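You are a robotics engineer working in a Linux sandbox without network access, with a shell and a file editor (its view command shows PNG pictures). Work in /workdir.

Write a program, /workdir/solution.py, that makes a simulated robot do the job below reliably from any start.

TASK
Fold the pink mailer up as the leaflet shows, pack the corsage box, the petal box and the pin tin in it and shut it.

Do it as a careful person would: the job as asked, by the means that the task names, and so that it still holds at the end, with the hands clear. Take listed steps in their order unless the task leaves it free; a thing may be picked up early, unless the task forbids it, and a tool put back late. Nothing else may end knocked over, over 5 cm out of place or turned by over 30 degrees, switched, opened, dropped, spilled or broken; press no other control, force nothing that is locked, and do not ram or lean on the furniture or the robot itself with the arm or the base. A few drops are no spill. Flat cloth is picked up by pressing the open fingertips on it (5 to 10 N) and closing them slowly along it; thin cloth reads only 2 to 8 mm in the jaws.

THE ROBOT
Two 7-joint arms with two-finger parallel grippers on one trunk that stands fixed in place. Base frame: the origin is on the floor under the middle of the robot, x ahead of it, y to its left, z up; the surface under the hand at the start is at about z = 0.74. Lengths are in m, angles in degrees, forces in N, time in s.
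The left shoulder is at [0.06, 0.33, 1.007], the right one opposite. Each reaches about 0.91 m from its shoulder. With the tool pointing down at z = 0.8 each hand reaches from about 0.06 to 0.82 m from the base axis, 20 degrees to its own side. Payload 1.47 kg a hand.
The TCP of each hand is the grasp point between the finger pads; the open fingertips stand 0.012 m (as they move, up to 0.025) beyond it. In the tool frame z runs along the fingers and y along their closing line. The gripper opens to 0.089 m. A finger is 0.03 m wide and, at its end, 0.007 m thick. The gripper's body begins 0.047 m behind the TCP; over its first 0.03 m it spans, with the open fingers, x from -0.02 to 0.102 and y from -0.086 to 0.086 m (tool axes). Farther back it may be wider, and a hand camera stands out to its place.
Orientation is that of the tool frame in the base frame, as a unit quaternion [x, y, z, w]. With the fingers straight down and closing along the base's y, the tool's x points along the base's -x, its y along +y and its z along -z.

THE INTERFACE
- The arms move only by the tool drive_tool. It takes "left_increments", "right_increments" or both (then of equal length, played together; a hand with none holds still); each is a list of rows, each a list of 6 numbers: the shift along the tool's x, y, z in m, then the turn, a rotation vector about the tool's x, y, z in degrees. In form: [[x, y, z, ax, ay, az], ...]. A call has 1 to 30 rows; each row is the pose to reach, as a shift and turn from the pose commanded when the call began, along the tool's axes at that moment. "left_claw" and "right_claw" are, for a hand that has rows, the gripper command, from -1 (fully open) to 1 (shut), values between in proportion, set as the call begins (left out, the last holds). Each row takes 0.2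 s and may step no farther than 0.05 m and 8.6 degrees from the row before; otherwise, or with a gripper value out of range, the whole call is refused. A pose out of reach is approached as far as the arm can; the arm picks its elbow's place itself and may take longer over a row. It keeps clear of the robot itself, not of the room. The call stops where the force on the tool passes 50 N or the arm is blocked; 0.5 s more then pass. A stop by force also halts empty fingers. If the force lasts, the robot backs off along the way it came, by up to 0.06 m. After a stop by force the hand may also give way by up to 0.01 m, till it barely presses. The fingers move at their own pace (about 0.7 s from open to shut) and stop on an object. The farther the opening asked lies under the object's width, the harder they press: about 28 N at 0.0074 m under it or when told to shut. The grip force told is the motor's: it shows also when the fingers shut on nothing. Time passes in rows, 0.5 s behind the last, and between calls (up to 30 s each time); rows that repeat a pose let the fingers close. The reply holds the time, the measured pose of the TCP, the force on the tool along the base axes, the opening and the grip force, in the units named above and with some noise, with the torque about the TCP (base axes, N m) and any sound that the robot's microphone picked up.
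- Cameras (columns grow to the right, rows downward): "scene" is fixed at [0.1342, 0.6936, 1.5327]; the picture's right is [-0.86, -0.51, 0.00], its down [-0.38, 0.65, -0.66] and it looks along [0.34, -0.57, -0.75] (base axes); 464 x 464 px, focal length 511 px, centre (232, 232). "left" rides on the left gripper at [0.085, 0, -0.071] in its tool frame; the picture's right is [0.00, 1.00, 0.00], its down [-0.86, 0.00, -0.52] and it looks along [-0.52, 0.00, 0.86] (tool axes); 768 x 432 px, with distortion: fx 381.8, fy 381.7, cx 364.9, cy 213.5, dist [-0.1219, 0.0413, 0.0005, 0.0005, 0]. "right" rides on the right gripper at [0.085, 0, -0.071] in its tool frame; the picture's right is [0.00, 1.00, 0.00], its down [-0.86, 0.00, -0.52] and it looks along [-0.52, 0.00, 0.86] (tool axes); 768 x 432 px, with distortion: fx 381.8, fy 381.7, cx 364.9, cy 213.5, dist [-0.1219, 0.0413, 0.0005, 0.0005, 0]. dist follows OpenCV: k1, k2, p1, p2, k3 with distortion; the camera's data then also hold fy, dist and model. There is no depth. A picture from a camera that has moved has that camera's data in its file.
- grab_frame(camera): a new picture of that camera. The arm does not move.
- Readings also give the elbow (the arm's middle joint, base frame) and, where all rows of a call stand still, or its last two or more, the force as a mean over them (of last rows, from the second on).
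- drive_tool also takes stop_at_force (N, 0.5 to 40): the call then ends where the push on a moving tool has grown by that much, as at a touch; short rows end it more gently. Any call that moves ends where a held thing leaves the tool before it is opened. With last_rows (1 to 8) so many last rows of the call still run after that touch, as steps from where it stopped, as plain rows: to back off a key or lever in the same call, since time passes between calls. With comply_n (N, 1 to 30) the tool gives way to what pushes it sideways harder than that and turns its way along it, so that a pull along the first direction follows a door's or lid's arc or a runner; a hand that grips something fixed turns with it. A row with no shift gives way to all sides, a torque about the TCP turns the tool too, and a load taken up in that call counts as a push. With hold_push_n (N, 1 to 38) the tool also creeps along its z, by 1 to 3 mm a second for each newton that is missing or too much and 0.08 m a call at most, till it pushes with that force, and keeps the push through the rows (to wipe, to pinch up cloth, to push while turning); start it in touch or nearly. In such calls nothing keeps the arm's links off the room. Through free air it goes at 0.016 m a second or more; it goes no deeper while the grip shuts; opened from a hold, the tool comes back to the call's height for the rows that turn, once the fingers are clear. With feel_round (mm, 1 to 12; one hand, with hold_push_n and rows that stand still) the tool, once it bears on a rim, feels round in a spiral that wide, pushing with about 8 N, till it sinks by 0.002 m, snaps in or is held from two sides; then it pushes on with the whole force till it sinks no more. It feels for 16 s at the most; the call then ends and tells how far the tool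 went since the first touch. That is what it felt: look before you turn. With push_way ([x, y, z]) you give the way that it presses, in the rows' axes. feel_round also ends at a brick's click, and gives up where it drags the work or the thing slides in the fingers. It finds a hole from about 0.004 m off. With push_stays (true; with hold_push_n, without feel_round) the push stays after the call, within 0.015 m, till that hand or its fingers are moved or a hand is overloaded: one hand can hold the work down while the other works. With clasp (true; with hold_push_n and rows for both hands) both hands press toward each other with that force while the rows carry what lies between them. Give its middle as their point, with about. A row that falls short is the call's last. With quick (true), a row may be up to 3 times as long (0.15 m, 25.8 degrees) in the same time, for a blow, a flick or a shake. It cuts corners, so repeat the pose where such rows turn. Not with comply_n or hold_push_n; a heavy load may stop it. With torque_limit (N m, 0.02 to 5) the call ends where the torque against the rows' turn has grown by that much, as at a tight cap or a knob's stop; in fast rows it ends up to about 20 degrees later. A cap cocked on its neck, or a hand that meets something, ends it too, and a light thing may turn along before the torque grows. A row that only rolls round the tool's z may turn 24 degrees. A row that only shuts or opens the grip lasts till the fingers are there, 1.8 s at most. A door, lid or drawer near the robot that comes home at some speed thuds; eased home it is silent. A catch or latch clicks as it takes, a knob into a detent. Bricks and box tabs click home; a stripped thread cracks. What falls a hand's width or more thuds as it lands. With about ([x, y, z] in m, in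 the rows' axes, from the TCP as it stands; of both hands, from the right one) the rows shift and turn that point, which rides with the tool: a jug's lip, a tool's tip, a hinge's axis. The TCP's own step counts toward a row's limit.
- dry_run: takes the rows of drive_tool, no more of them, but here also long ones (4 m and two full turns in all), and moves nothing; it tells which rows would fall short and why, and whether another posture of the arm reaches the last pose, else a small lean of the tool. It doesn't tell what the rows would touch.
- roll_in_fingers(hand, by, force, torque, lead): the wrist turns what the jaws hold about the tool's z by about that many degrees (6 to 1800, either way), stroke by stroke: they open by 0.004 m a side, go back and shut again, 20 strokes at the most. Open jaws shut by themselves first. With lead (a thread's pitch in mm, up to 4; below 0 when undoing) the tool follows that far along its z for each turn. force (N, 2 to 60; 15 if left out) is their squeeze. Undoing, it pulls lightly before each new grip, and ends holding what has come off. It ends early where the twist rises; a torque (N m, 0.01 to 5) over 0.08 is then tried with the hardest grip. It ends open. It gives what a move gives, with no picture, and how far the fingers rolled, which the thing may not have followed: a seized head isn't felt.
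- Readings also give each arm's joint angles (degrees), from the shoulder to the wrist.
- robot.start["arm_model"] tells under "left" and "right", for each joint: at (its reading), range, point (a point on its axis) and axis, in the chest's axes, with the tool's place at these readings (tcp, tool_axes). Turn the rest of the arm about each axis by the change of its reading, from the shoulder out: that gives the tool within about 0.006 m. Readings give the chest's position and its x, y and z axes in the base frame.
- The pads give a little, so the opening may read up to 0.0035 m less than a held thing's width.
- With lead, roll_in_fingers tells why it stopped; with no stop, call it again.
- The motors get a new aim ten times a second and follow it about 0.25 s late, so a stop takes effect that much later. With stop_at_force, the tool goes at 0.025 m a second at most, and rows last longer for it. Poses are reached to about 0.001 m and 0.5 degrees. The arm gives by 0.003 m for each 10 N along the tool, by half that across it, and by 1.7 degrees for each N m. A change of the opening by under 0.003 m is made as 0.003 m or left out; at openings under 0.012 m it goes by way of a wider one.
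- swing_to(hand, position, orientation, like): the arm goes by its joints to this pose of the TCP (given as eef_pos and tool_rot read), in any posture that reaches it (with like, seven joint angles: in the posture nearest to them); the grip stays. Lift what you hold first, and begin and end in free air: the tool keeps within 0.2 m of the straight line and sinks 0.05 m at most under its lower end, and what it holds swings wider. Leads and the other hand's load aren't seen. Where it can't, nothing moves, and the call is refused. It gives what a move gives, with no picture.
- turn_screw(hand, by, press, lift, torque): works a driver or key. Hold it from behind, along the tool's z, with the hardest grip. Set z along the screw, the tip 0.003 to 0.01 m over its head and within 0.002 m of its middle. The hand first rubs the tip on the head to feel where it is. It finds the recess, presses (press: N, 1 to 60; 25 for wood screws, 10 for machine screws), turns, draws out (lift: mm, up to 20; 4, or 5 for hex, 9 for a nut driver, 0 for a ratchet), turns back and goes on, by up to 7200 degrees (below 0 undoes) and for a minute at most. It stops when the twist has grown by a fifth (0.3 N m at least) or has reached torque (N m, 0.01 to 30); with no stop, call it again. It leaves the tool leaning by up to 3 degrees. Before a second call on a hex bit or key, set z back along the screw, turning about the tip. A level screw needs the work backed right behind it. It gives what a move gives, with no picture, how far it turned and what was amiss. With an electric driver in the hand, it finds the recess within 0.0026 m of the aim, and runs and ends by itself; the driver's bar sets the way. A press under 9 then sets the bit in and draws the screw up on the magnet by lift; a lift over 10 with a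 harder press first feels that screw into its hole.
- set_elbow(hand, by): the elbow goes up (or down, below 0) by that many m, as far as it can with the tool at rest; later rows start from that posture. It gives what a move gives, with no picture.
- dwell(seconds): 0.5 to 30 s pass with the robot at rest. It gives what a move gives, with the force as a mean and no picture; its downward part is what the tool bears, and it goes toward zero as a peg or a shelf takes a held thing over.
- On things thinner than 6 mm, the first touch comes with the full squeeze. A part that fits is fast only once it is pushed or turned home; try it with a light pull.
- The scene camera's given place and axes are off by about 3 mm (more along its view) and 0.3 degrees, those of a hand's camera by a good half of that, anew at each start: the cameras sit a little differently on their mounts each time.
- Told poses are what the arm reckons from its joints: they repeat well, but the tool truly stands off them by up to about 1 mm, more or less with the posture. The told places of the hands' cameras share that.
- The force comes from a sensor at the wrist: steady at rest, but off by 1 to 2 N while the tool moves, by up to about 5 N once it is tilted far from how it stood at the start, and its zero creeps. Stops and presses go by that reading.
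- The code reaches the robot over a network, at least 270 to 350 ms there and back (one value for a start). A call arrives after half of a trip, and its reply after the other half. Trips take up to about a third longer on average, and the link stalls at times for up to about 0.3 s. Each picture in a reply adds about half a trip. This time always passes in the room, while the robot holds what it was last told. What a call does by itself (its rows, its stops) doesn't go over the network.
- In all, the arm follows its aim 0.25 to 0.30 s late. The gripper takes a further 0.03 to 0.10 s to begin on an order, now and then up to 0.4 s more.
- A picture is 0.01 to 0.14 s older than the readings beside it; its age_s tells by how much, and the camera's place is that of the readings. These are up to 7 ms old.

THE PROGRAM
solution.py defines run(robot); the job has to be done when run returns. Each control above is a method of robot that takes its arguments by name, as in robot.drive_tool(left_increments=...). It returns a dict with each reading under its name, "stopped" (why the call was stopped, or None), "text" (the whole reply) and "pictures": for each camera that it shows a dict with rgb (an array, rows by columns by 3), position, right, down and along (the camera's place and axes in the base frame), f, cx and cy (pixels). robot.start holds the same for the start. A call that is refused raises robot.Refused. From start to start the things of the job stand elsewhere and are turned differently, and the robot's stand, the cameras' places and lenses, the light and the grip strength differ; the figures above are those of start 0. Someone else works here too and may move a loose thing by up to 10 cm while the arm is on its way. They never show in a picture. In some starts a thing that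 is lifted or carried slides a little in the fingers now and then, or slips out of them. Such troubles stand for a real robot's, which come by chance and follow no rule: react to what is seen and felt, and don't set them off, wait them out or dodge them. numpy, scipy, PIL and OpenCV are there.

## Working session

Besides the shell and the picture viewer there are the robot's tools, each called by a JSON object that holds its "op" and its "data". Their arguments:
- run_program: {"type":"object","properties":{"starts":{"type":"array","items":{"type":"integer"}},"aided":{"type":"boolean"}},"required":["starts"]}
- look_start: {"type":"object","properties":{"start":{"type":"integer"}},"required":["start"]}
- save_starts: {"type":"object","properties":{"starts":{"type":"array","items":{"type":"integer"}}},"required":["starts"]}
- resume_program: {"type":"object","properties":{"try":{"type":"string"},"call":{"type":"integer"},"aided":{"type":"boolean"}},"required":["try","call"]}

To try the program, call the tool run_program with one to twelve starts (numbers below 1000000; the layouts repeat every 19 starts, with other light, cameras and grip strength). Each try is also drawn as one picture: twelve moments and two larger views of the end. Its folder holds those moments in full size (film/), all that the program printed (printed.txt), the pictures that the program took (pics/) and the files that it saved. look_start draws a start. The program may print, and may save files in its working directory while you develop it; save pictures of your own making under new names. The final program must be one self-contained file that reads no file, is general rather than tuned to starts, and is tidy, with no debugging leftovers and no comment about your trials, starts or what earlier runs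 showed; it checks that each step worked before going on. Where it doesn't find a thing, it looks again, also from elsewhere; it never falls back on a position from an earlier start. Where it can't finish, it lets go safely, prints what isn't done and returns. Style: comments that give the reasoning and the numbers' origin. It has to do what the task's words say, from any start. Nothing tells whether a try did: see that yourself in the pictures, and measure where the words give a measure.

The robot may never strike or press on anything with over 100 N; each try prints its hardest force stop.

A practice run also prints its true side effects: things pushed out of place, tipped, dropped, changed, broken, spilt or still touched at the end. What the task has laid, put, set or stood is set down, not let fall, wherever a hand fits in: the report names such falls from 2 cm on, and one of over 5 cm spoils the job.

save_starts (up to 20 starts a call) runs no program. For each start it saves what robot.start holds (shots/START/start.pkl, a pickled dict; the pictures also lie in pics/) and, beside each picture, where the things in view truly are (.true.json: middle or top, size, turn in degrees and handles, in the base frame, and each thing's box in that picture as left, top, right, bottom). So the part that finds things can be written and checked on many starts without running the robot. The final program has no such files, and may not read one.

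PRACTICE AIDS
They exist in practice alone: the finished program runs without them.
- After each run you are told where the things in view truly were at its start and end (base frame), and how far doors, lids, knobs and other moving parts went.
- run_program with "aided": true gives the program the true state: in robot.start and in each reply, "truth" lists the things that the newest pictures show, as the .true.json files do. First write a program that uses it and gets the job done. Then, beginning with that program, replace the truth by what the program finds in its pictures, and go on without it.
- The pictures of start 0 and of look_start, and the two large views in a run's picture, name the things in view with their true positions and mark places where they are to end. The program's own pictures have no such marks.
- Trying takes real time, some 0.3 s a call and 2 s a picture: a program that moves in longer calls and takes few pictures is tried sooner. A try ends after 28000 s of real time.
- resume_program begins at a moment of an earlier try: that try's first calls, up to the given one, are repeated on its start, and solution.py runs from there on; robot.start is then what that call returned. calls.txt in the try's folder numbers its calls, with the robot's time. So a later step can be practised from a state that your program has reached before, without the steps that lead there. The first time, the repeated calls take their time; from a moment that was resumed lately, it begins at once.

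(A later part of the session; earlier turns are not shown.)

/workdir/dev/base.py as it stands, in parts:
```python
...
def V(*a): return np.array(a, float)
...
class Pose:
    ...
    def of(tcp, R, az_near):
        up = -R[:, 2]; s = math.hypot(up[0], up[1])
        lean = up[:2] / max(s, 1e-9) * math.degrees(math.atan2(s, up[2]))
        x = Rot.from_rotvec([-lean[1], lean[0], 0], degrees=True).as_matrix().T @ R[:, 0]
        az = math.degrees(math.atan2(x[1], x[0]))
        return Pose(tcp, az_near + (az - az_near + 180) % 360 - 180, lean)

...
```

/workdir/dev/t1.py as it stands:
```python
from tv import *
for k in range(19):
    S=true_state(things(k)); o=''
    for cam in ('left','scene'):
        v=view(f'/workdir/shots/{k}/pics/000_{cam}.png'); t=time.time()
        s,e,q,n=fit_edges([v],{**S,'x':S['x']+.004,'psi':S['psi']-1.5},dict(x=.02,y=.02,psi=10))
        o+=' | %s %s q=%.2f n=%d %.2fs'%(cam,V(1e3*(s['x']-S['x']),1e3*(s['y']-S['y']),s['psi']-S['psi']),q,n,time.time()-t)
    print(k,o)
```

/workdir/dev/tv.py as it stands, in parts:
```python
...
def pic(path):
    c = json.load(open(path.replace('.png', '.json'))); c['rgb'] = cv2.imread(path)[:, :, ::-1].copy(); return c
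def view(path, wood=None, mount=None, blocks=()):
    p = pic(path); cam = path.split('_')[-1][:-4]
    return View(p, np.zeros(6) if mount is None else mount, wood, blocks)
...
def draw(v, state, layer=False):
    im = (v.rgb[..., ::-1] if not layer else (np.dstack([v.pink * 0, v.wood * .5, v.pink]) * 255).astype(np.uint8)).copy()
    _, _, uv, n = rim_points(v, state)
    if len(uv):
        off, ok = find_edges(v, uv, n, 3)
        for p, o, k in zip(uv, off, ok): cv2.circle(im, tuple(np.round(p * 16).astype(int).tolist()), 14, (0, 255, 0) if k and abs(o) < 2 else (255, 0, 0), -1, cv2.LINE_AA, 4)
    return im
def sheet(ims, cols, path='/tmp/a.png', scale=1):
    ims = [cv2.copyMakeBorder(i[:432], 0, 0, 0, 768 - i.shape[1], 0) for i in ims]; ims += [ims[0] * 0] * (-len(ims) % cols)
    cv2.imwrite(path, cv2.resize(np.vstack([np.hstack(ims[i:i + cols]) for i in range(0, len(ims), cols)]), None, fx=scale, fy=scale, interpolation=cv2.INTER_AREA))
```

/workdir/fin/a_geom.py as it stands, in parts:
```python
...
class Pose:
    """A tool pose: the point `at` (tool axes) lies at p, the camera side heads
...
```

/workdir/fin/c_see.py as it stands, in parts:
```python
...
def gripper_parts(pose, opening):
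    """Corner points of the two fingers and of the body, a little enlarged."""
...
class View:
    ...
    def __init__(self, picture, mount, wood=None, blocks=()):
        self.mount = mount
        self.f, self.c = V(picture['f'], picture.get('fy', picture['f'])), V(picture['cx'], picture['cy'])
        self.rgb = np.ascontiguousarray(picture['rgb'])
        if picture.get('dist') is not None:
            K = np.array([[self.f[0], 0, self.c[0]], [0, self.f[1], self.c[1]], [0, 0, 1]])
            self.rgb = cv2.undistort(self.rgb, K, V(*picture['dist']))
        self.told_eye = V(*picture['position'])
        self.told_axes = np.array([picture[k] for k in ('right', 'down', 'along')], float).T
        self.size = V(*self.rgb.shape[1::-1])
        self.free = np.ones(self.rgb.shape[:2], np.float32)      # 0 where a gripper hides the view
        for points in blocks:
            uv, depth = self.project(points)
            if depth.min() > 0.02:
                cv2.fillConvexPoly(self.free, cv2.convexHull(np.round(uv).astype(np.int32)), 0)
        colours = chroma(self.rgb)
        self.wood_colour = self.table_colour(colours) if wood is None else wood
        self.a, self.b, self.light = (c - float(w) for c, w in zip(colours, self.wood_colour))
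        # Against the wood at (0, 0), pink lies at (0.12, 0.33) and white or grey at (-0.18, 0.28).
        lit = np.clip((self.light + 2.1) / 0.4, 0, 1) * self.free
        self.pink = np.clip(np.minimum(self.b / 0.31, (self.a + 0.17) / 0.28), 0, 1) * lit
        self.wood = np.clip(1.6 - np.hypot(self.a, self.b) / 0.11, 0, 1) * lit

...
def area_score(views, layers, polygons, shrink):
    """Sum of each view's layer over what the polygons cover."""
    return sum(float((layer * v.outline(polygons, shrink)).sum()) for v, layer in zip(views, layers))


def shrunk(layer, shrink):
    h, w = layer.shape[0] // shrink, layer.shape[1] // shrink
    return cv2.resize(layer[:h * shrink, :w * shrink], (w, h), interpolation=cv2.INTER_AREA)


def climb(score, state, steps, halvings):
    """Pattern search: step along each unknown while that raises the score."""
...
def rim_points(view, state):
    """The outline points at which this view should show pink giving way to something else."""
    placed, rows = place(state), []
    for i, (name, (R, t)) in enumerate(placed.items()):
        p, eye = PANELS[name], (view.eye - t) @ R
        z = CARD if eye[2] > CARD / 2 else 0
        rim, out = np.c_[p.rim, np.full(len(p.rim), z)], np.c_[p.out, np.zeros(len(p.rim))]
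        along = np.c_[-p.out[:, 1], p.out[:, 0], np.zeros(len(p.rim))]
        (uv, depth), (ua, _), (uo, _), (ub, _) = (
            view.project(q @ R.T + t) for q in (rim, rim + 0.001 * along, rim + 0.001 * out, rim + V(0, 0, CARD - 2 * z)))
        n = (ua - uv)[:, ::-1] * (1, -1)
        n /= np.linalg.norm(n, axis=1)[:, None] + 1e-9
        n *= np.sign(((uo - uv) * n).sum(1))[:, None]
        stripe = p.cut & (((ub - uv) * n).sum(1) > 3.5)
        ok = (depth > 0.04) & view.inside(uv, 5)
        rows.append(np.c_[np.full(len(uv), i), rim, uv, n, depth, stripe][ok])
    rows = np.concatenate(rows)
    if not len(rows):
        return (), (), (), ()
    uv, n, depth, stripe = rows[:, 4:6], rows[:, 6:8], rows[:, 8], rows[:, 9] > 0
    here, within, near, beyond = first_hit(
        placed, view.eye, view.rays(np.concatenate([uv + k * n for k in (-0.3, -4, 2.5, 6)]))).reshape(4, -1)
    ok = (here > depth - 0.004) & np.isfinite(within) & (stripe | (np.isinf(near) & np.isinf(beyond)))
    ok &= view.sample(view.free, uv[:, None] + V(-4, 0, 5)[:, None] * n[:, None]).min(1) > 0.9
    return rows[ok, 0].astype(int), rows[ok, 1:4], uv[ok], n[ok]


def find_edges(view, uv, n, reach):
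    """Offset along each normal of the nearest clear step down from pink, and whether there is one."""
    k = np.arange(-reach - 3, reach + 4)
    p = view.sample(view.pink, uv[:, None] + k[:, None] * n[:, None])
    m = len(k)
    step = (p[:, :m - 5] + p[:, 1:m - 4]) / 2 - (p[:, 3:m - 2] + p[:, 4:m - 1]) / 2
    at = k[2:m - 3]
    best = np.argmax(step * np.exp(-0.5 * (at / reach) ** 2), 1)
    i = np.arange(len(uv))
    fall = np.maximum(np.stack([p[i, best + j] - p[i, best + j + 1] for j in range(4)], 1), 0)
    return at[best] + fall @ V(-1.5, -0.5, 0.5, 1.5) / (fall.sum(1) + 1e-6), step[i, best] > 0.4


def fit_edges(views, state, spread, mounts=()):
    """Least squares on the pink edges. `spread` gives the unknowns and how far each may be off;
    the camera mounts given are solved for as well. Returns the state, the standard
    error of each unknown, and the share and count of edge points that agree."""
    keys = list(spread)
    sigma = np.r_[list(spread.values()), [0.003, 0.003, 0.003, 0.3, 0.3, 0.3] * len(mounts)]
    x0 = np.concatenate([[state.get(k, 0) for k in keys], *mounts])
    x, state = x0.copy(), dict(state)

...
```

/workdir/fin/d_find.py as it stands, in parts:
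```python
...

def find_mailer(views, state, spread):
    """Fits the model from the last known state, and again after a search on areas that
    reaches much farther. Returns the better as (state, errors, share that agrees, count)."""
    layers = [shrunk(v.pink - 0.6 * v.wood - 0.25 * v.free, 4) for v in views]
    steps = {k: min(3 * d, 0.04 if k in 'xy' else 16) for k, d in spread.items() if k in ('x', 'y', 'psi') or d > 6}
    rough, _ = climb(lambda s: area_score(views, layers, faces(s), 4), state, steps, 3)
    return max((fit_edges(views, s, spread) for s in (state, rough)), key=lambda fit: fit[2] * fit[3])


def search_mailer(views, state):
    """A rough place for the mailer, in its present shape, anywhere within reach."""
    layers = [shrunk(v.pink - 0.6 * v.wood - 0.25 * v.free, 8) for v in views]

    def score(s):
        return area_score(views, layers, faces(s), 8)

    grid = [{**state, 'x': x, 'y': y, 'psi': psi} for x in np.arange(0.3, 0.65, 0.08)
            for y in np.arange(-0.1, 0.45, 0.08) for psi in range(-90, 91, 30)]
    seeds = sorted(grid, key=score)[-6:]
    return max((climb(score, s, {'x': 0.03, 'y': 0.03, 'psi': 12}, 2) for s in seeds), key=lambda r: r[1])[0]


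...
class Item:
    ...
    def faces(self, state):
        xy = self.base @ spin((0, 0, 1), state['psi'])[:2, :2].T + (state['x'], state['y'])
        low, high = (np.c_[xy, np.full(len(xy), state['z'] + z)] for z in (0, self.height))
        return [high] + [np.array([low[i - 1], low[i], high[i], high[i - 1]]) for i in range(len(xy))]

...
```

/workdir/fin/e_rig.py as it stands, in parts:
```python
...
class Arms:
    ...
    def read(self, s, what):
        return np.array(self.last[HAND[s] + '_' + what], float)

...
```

View /tmp/a.png

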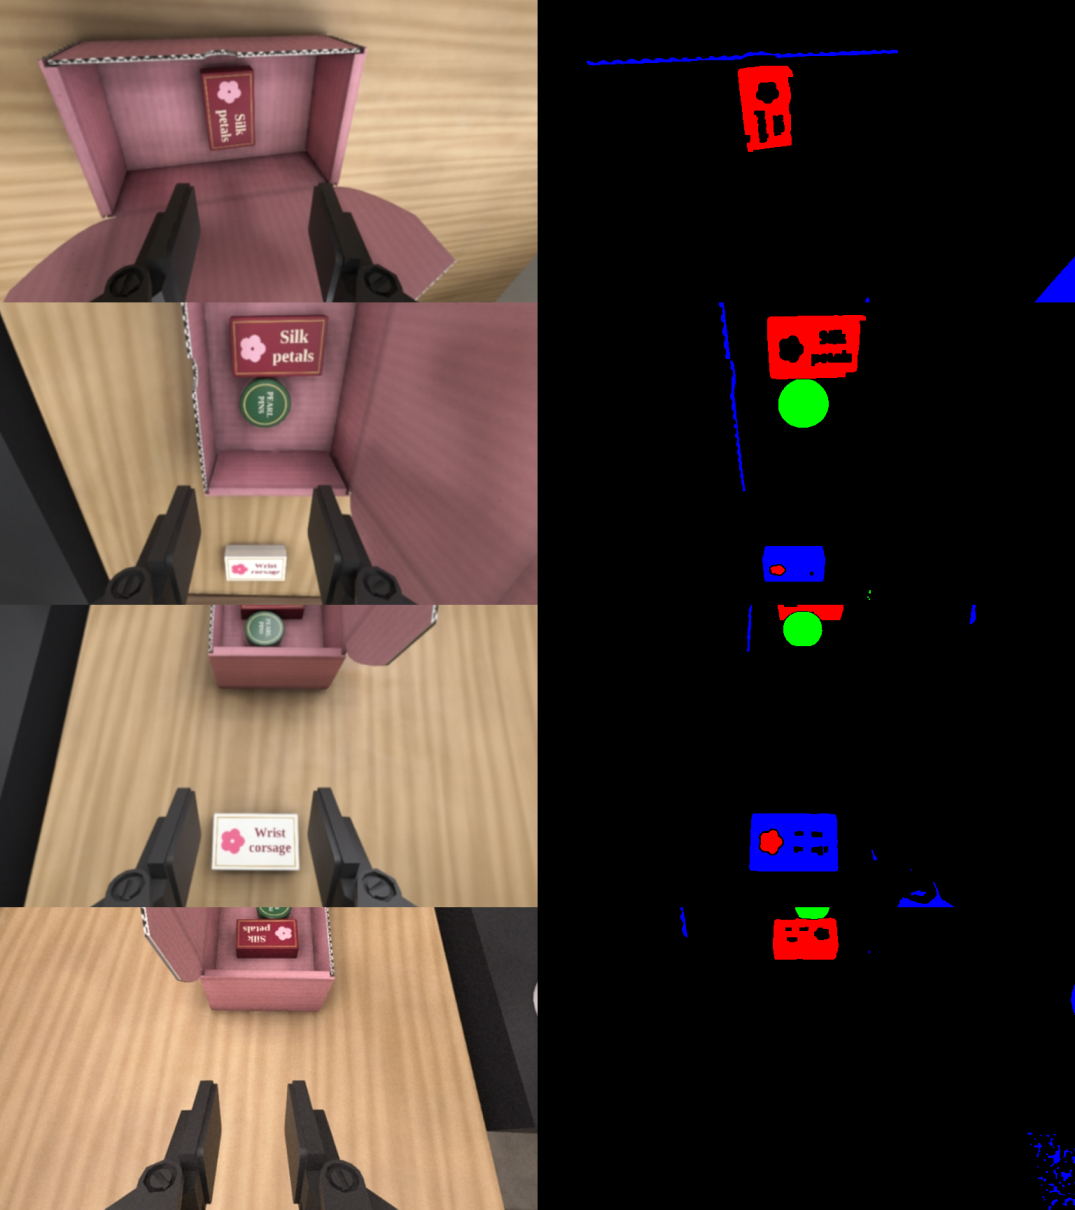

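```bash
cd /workdir/dev; cat > t7.py <<'E'
from tv import *
W={c:view(f'/workdir/shots/0/pics/000_{c}.png').wood_colour for c in('left','right','scene')}
def own(f,w):
    p=pic(f); C=np.array([p[k] for k in('right','down','along')]).T
    Ct=np.array([[0,1,0],[-.8572,0,-.515],[-.515,0,.8572]]).T; R=C@Ct.T
    return gripper_parts(Pose.of(V(*p['position'])-R@V(.085,0,-.071),R,0),w)[:2]
box={'front':90,'back':89,'lid':-4,'L wing':8}
for n in 'LR': box.update({n+' front ear':90,n+' back ear':90,n+' outer':90,n+' top':90,n+' inner':90})
ims=[]
for f,w,tr in (('212_left',.03,(.44,.196,2)),('220_left',.03,(.44,.196,2)),('241_right',.052,(.442,.239,2)),('250_right',.052,(.44,.239,1)),('252_right',.052,(.44,.239,1)),('257_left',.05,(.44,.239,1))):
    f=f'/workdir/runs/040_start0/pics/{f}.png'; v=view(f,W[f.split('_')[-1][:-4]],blocks=own(f,w)); t=time.time()
    s,e,q,n=find_mailer([v],{**box,'x':.44,'y':.196,'psi':0},dict(x=.02,y=.02,psi=5,lid=8))
    print(f[-13:],V(1e3*(s['x']-tr[0]),1e3*(s['y']-tr[1]),s['psi']-tr[2],s['lid']),V(e['x']*1e3,e['y']*1e3,e['psi'],e['lid']),round(q,2),n,round(time.time()-t,2)); ims.append(draw(v,s))
sheet(ims,2,scale=.85)
E
python t7.py
```

```text
/212_left.png [46.72  0.69 -0.   -7.85] [0.31 0.48 0.25 7.89] 0.6 68 0.13
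/220_left.png [ 0.05 -3.55  0.16 -4.85] [1.25 0.52 0.83 1.12] 0.88 86 0.12
241_right.png [ 2.55 -1.69 -0.33 -3.63] [0.18 0.31 0.12 0.52] 0.76 211 0.16
250_right.png [ -0.99  -3.52   0.52 -24.  ] [0.35 0.56 0.39 8.  ] 0.83 50 0.12
252_right.png [-0.91 -2.72  0.28 -8.1 ] [1.42 1.07 0.92 1.01] 0.26 35 0.13
/257_left.png [-1.07 -4.82  0.43 -2.11] [0.65 0.71 0.59 0.41] 0.31 85 0.15
```

View /tmp/a.png

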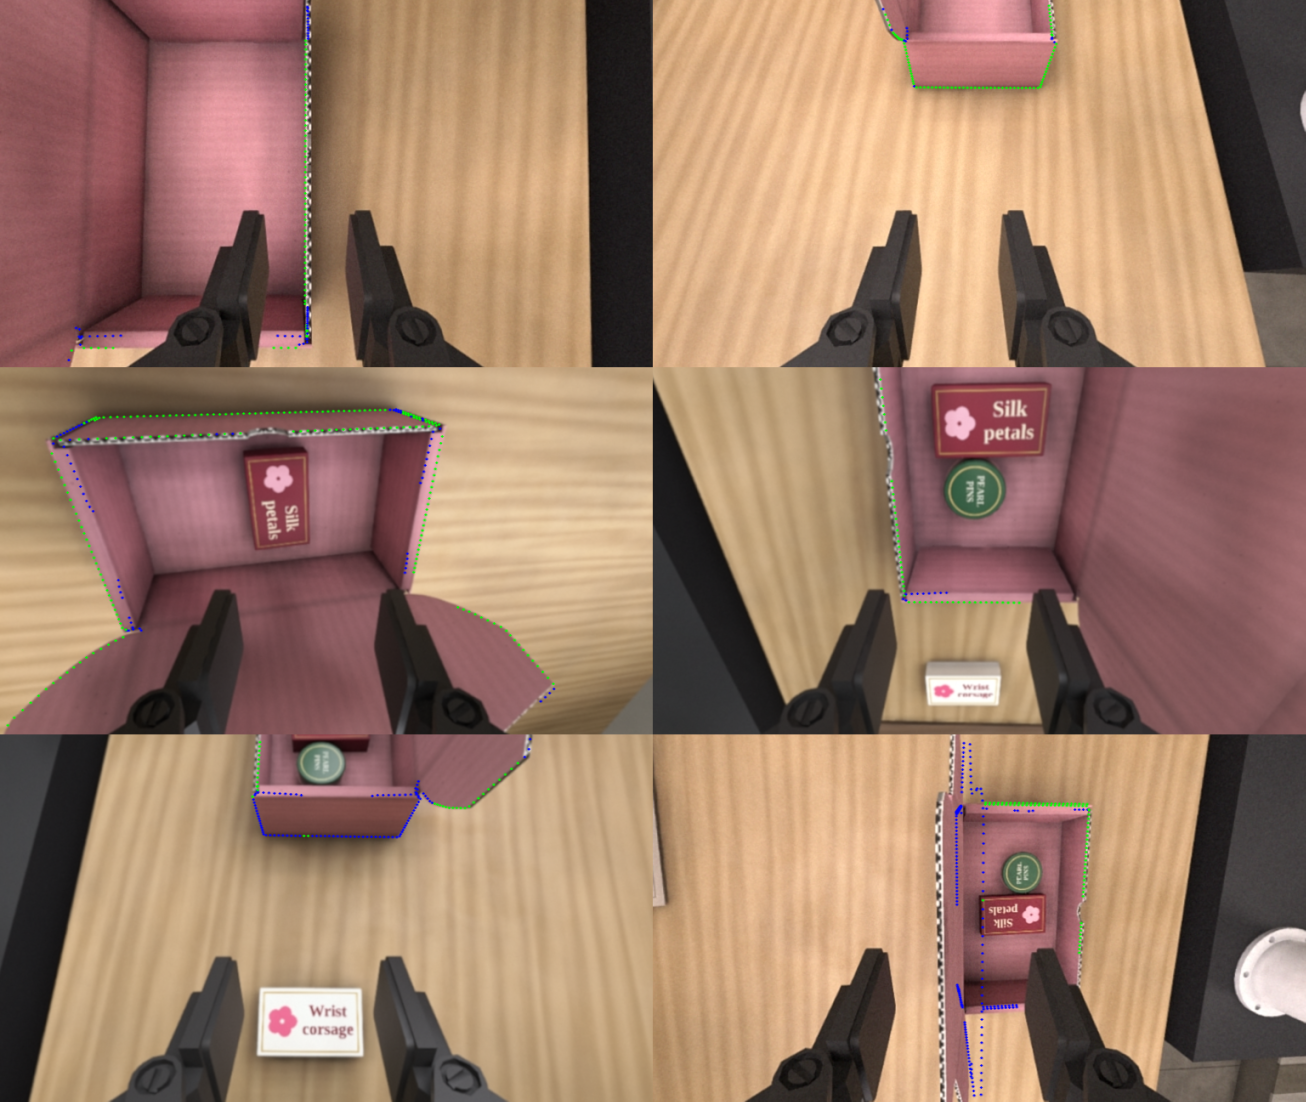

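```bash
cd /workdir; python - <<'E'
s=open('fin/c_see.py').read()
s=s.replace("np.minimum(self.b / 0.31, (self.a + 0.17) / 0.28)","np.minimum((self.b + 0.4 * self.a) / 0.34, (self.a + 0.17) / 0.28)")
s=s.replace("for k in (-0.3, -4, 2.5, 6)","for k in (0, -4, 2.5, 6)").replace("here > depth - 0.004","here > depth - 0.001")
s=s.replace("step[i, best] > 0.4","step[i, best] > 0.28")
s=s.replace('''def fit_edges(''','''def agreement(views, state):
    """Edge points of the model that the pictures confirm, less half of those they don't."""
    total = 0
    for v in views:
        _, _, uv, n = rim_points(v, state)
        if len(uv):
            offset, found = find_edges(v, uv, n, 4)
            total += (1.5 * found * np.exp(-(offset / 3) ** 2) - 0.5).sum()
    return total


def fit_edges(''')
open('fin/c_see.py','w').write(s)
s=open('fin/d_find.py').read()
i,j=s.index('def find_mailer'),s.index('def search_mailer')
s=s[:i]+'''def find_mailer(views, state, spread, sweeps=None):
    """Fits the model from the expected state, and again after a search on areas that reaches
    much farther. Hinges in `sweeps` are then tried over their whole given range, so that a
    fold that failed is seen as it is. Returns state, errors, share that agrees, count."""
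    layers = [shrunk(v.pink - 0.6 * v.wood - 0.25 * v.free, 4) for v in views]
    steps = {k: 0.04 if k in ('x', 'y') else 12 for k, d in spread.items() if k in ('x', 'y', 'psi') or d > 6}
    rough, _ = climb(lambda s: area_score(views, layers, faces(s), 4), state, steps, 3)
    fit = max((fit_edges(views, s, spread) for s in (state, rough)), key=lambda f: agreement(views, f[0]))
    state = fit[0]
    for key, (low, high) in (sweeps or {}).items():
        state = max([state] + [{**state, key: a} for a in np.arange(low, high, 4.0)], key=lambda s: agreement(views, s))
    if state is not fit[0]:
        fit = max(fit, fit_edges(views, state, spread), key=lambda f: agreement(views, f[0]))
    return fit


'''+s[j:]
open('fin/d_find.py','w').write(s)
E
cd dev; python t7.py; python t1.py | head -6; for r in 024 031 032; do echo == $r; cut -c1-230 ../runs/${r}_start0/printed.txt | grep -v "^   q" | grep -E "^(rest|up|lifted|nudge|top|down|w[0-9]|drag|off|press|done|   T|     rest|a1)" ; done | head -70
```

```text
/212_left.png [47.99  0.79  0.15  5.8 ] [0.22 0.49 0.15 5.61] 0.73 126 0.17
/220_left.png [-0.01 -3.43  0.13 -4.52] [1.24 0.51 0.82 1.01] 0.93 89 0.13
241_right.png [ 2.52 -1.75 -0.28 -3.67] [0.17 0.33 0.12 0.5 ] 0.86 234 0.18
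250_right.png [ -1.    -3.57   0.56 -25.  ] [0.36 0.56 0.38 8.  ] 0.84 51 0.13
252_right.png [-0.83 -2.67  0.18 -8.05] [0.93 0.51 0.53 0.71] 0.78 104 0.13
/257_left.png [14.43 -3.83  0.43 -3.46] [0.43 0.47 0.25 0.16] 0.56 118 0.17
0  | left [-3.61 -1.11 -0.46] q=0.99 n=303 0.05s | scene [ 0.74 -2.63 -0.42] q=0.99 n=411 0.05s
1  | left [-2.5   3.68  0.01] q=0.98 n=259 0.05s | scene [-10.6    4.4    0.04] q=0.90 n=359 0.06s
2  | left [1.39 0.3  0.5 ] q=0.94 n=249 0.05s | scene [-3.77  8.64  0.64] q=0.99 n=408 0.06s
3  | left [-1.96  0.36  0.38] q=0.97 n=313 0.05s | scene [  1.15 -10.77   0.58] q=0.99 n=401 0.05s
4  | left [-1.37  3.71  0.13] q=0.88 n=318 0.06s | scene [ 2.35 -0.83 -0.15] q=0.97 n=398 0.06s
5  | left [-0.23 -0.88  0.21] q=0.99 n=335 0.05s | scene [-0.34 -5.64  0.21] q=0.96 n=398 0.06s
== 024
lifted     t=209.4 | l p=[-62.3  68.8  80.5] e=[-0.8 -0.2 -2.8] F=[-1.2  0.2  1.4] w=2.8 | r p=[ -19.6 -258.5   43.3] e=[ 0.4  1.3 -0.7] F=[-0.1  0.2  0.2] w=0.0 | BW=73.8 FW=83.0 LBE=82.7 LFE=83.0 LIW=2.2 LOW=6.5 LWT=2.5 RFE=85.8
   T ([0.446, 0.196, 0.776], -88.0, 14) BW=74 FW=83 LBE=83 LFE=83 LIW=2 LOW=6 LWT=3 RFE=86
down       t=214.2 | l p=[-62.2  55.1  50.9] e=[-0.7 -0.9  2.9] F=[-1.9 -1.4 16.2] w=3.2 | r p=[ -19.5 -191.6   63.1] e=[ 0.5  0.8 -0.7] F=[-0.1 -0.5 -0.7] w=0.0 | BW=73.9 FW=90.2 LBE=82.7 LFE=83.0 LIW=1.2 LOW=0.9 LWT=1.1 RBE=79.5
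up         t=217.6 | l p=[-62.   55.3  50.7] e=[-0.5 -0.7  2.7] F=[-2.3 -1.2 17.5] w=3.2 | r p=[-19.8 -97.5  94.7] e=[ 0.2 -0.6 -1.6] F=[-0.8 -3.2  0.4] w=0.0 | BW=73.9 FW=90.3 LBE=82.7 LFE=83.0 LOW=0.9 LWT=1.1 RBE=91.0 RFE=90.1 R
rest       t=220.5 | BW=73.9 FW=90.2 LBE=82.7 LFE=83.0 LIW=1.2 LOW=0.9 LWT=1.1 RFE=86.4 RIW=1.4 ROW=42.7 RWT=1.3
up         t=226.8 | l p=[-61.9  55.5  50.6] e=[-0.4 -0.5  2.6] F=[-1.4 -1.  16.5] w=3.2 | r p=[ -14.1 -115.1  100.2] e=[ 0.9  0.6 -1.1] F=[ 0.4 -0.8 -0.2] w=42.1 | BW=73.9 FW=90.2 LBE=82.7 LFE=83.0 LOW=0.9 LWT=1.1 RBE=88.9 RFE=89
top120     t=229.2 | l p=[-61.9  55.6  50.6] e=[-0.4 -0.4  2.6] F=[-1.9 -0.  16.5] w=3.2 | r p=[-14.3 -86.6  99.6] e=[0.7 0.4 0.4] F=[ 1.4 -2.1  2.1] w=42.3 | BW=73.9 FW=90.2 LBE=82.7 LFE=83.0 LOW=0.8 LWT=1.1 RBE=91.7 RFE=90.1 RIW
top150     t=231.3 | l p=[-62.   55.6  50.2] e=[-0.5 -0.4  2.2] F=[-2.1 -0.  16.5] w=3.2 | r p=[-15.1 -69.1  86.1] e=[-0.1  0.3  0.1] F=[ 0.5 -1.6  2.5] w=43.2 | BW=73.9 FW=90.2 LBE=82.7 LFE=83.0 LOW=0.8 LWT=1.1 RBE=95.6 RFE=90.1 
top180     t=233.8 | l p=[-62.   55.6  50.1] e=[-0.5 -0.4  2.1] F=[-1.1 -0.3 14.9] w=3.2 | r p=[-14.3 -60.2  71.8] e=[ 0.7 -0.2  3.8] F=[ 0.2 -2.9  9.3] w=43.9 | BW=74.5 FW=90.2 LBE=82.7 LFE=83.0 LOW=0.8 LWT=1.1 RBE=99.7 RFE=90.1 
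   T ([0.447, 0.193, 0.741], -88.0, 0) BW=74 FW=90 LBE=83 LFE=83 LOW=1 LWT=1 RBE=100 RFE=90 RIW=16 RLW=1 ROW=90 RWT=61
w32        t=247.4 | l p=[-61.8  60.   50.5] e=[-0.3  4.   2.5] F=[-4.8 11.7 16.6] w=3.2 | r p=[ -4.9 -79.4  35.3] e=[10.1 -5.9  7.3] F=[  9.5 -12.   13.9] w=73.1 | BW=76.0 FW=91.0 LBE=82.7 LFE=83.0 LOW=0.8 LWT=1.1 RBE=101.3 RFE=1
w22        t=254.6 | l p=[-61.8  59.8  50.4] e=[-0.3  3.8  2.4] F=[-3.6 10.6 16.6] w=3.2 | r p=[ -7.9 -86.8  34.3] e=[ 7.1 -3.3  6.3] F=[ 6.1 -8.8 12.7] w=72.5 | BW=76.3 FW=91.1 LBE=82.7 LFE=83.0 LOW=0.8 LWT=1.0 RBE=100.9 RFE=112.
w14        t=262.0 | l p=[-61.9  59.6  50.3] e=[-0.4  3.6  2.3] F=[-3.5  9.3 16.4] w=3.2 | r p=[ -9.8 -93.1  34.6] e=[ 5.2 -1.6  6.6] F=[ 4.2 -5.8 12.5] w=68.8 | BW=76.5 FW=90.8 LBE=82.7 LFE=83.0 LOW=0.8 LWT=1.0 RBE=100.9 RFE=112.
w0         t=269.1 | l p=[-62.   59.3  50.3] e=[-0.5  3.3  2.3] F=[-3.8  9.7 16.1] w=3.2 | r p=[-10.2 -96.   34.5] e=[ 4.8 -0.5  6.5] F=[ 3.2 -5.  12.5] w=67.6 | BW=76.7 FW=90.7 LBE=82.7 LFE=83.0 LOW=0.8 LWT=1.0 RBE=100.8 RFE=111.
   T ([0.445, 0.195, 0.741], -89.0, 0) BW=77 FW=91 LBE=83 LFE=83 LOW=1 LWT=1 RBE=101 RFE=111 RIW=29 RLW=1 ROW=91 RWT=63
off        t=277.9 | BW=76.8 FW=90.3 LBE=82.7 LFE=83.0 LOW=0.7 LWT=1.0 RBE=85.7 RFE=88.8 RIW=16.6 RLW=0.6 ROW=76.9 RWT=44.1
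   T ([0.447, 0.195, 0.742], -88.0, 0) BW=77 FW=90 LBE=83 LFE=83 LIW=1 LOW=1 LWT=1 RBE=86 RFE=89 RIW=17 RLW=1 ROW=78 RWT=44
== 031
   T ([0.482, 0.193, 0.741], -88.0, 0) BW=78 FW=90 LFE=86 LIW=1 LWT=1 lid=-8 RBE=82 RFE=88 RIW=1 ROW=42 RWT=1
nudge      t=264.3 | l p=[ 80.2 135.  129.4] e=[-0.8 -0.  -0.6] F=[0.  0.3 1. ] w=0.0 | BW=86.9 FW=90.0 LBE=82.4 LIW=1.4 LLW=8.4 LWT=1.3 RBE=82.5 RFE=87.6 RIW=1.3 ROW=40.9 RWT=1.3
nudged     t=267.0 | BW=86.9 FW=90.0 LFE=86.0 LIW=1.4 LLW=7.8 lid=-2.3 RBE=82.5 RFE=87.6 RIW=1.3 ROW=40.9 RWT=1.3
top        t=280.8 | l p=[-13.6  60.5  71. ] e=[0.4 0.5 1. ] F=[0.6 2.1 4.8] w=42.8 | FW=89.9 LBE=90.0 LFE=90.0 LIW=11.1 LLW=7.8 LOW=90.4 LWT=75.9 lid=-2.7 RBE=81.9 RFE=87.6 ROW=40.9 RWT=1.3
drag       t=291.3 | l p=[-12.3  92.   27.7] e=[0. 0. 0.] F=[1.9 0.8 1.5] w=18.4 | BW=86.0 FW=90.0 LBE=89.4 LFE=89.5 LIW=89.3 LLW=7.8 LOW=89.1 LWT=79.6 RBE=81.8 RFE=87.6 ROW=40.9 RWT=1.3
off        t=295.7 | BW=86.0 FW=89.9 LBE=89.5 LFE=89.6 LIW=100.0 LLW=7.8 LOW=89.6 LWT=79.2 RBE=81.8 RFE=87.6 ROW=40.9 RWT=1.2
press      t=300.2 | l p=[11.  96.7 71.7] e=[0. 0. 0.] F=[-0.9  1.   7.2] w=0.0 | FW=89.5 LBE=89.6 LFE=89.6 LIW=85.6 LLW=7.8 LOW=89.8 LWT=94.8 lid=-3.6 RBE=82.8 RFE=87.6 ROW=40.7 RWT=1.2
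done       t=301.6 | FW=89.6 LBE=89.5 LFE=89.5 LIW=85.7 LLW=7.8 LOW=89.6 LWT=93.7 lid=-3.6 RBE=82.8 RFE=87.6 ROW=40.7 RWT=1.2
   T ([0.485, 0.195, 0.741], -88.0, 0) LBE=90 LFE=90 LIW=86 LLW=8 LOW=90 LWT=94 RBE=83 RFE=88 RIW=1 RLW=1 ROW=41 RWT=1
top        t=326.8 | r p=[-11.3 -59.1  73.4] e=[2.7 0.9 3.4] F=[-1.8 -3.9  8.5] w=43.9 | FW=90.1 LFE=89.5 LIW=85.7 LOW=89.6 LWT=93.6 RBE=90.1 RFE=90.1 RIW=10.6 RLW=0.6 ROW=90.4 RWT=68.1
   T ([0.485, 0.207, 0.741], -90.0, 0) BW=88 FW=90 LFE=90 LIW=86 LLW=8 LOW=90 LWT=94 lid=-4 RBE=91 RFE=92 RIW=13 RLW=1 ROW=90 RWT=99
== 032
   T ([0.484, 0.195, 0.742], -88.0, 0) BW=87 FW=90 LFE=90 LIW=86 LLW=8 LOW=90 LWT=94 lid=-4 RFE=88 RIW=1 RLW=1 ROW=41 RWT=1
top        t=327.8 | r p=[-14.1 -60.4  70.6] e=[-0.1 -0.4  0.6] F=[ 0.1 -1.2  2.9] w=46.7 | FW=90.1 LFE=89.5 LIW=85.7 LOW=89.6 LWT=93.6 RBE=90.0 RFE=90.0 RIW=11.5 RLW=0.6 ROW=90.4 RWT=74.9
down       t=330.9 | r p=[-13.9 -59.7  27.1] e=[0.1 0.8 1.1] F=[-0.6  0.5  3.2] w=47.1 | FW=90.1 LBE=89.5 LFE=89.5 LIW=85.7 LOW=89.6 LWT=93.6 RBE=89.7 RFE=89.7 RIW=47.9 ROW=90.2 RWT=99.1
w33        t=332.5 | r p=[-14.1 -72.5  26.4] e=[-0.1  0.   0.4] F=[0.4 1.  0.5] w=32.0 | FW=90.1 LBE=89.5 LFE=89.5 LIW=85.7 LOW=89.6 LWT=93.6 RBE=89.6 RFE=89.6 RIW=54.3 ROW=89.8 RWT=98.7
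w20        t=334.1 | r p=[-13.8 -84.1  28.5] e=[0.2 1.4 0.5] F=[ 0.1  2.5 -1.6] w=23.9 | FW=90.1 LBE=89.5 LFE=89.5 LIW=85.7 LOW=89.6 LWT=93.6 RBE=89.5 RFE=89.5 RIW=67.0 ROW=89.1 RWT=95.0
w0         t=335.6 | r p=[-13.6 -94.9  30.7] e=[ 0.4  0.1 -0.3] F=[ 0.9  2.2 -1.6] w=9.7 | FW=90.4 LBE=89.5 LFE=89.5 LIW=85.8 LOW=89.6 LWT=93.6 RBE=89.6 RFE=89.6 RIW=109.9 ROW=90.0 RWT=70.2
drag       t=338.3 | r p=[-13.5 -94.5  28.6] e=[0. 0. 0.] F=[0.3 0.8 0.5] w=9.2 | FW=90.3 LBE=89.5 LFE=89.5 LIW=85.8 LOW=89.6 LWT=93.6 RBE=89.6 RFE=89.6 RIW=109.5 ROW=90.0 RWT=70.6
off        t=340.3 | FW=90.3 LFE=89.5 LIW=85.8 LOW=89.6 LWT=93.6 RBE=89.6 RFE=89.6 RIW=102.2 RLW=0.6 ROW=89.7 RWT=77.0
press      t=346.4 | r p=[  7.4 -99.3  73.7] e=[0. 0. 0.] F=[-0.9 -0.6  1.9] w=0.0 | FW=90.3 LFE=89.5 LIW=85.8 LOW=89.6 LWT=93.6 RBE=89.5 RFE=89.5 RIW=95.1 RLW=0.6 ROW=89.6 RWT=84.2
done       t=347.7 | FW=90.3 LBE=89.5 LFE=89.5 LIW=85.8 LOW=89.6 LWT=93.6 RFE=89.5 RIW=95.1 RLW=0.6 ROW=89.6 RWT=84.2
   T ([0.485, 0.196, 0.741], -88.0, 0) FW=90 LFE=90 LIW=86 LOW=90 LWT=94 lid=-4 RBE=90 RFE=90 RIW=95 RLW=1 ROW=90 RWT=84
```

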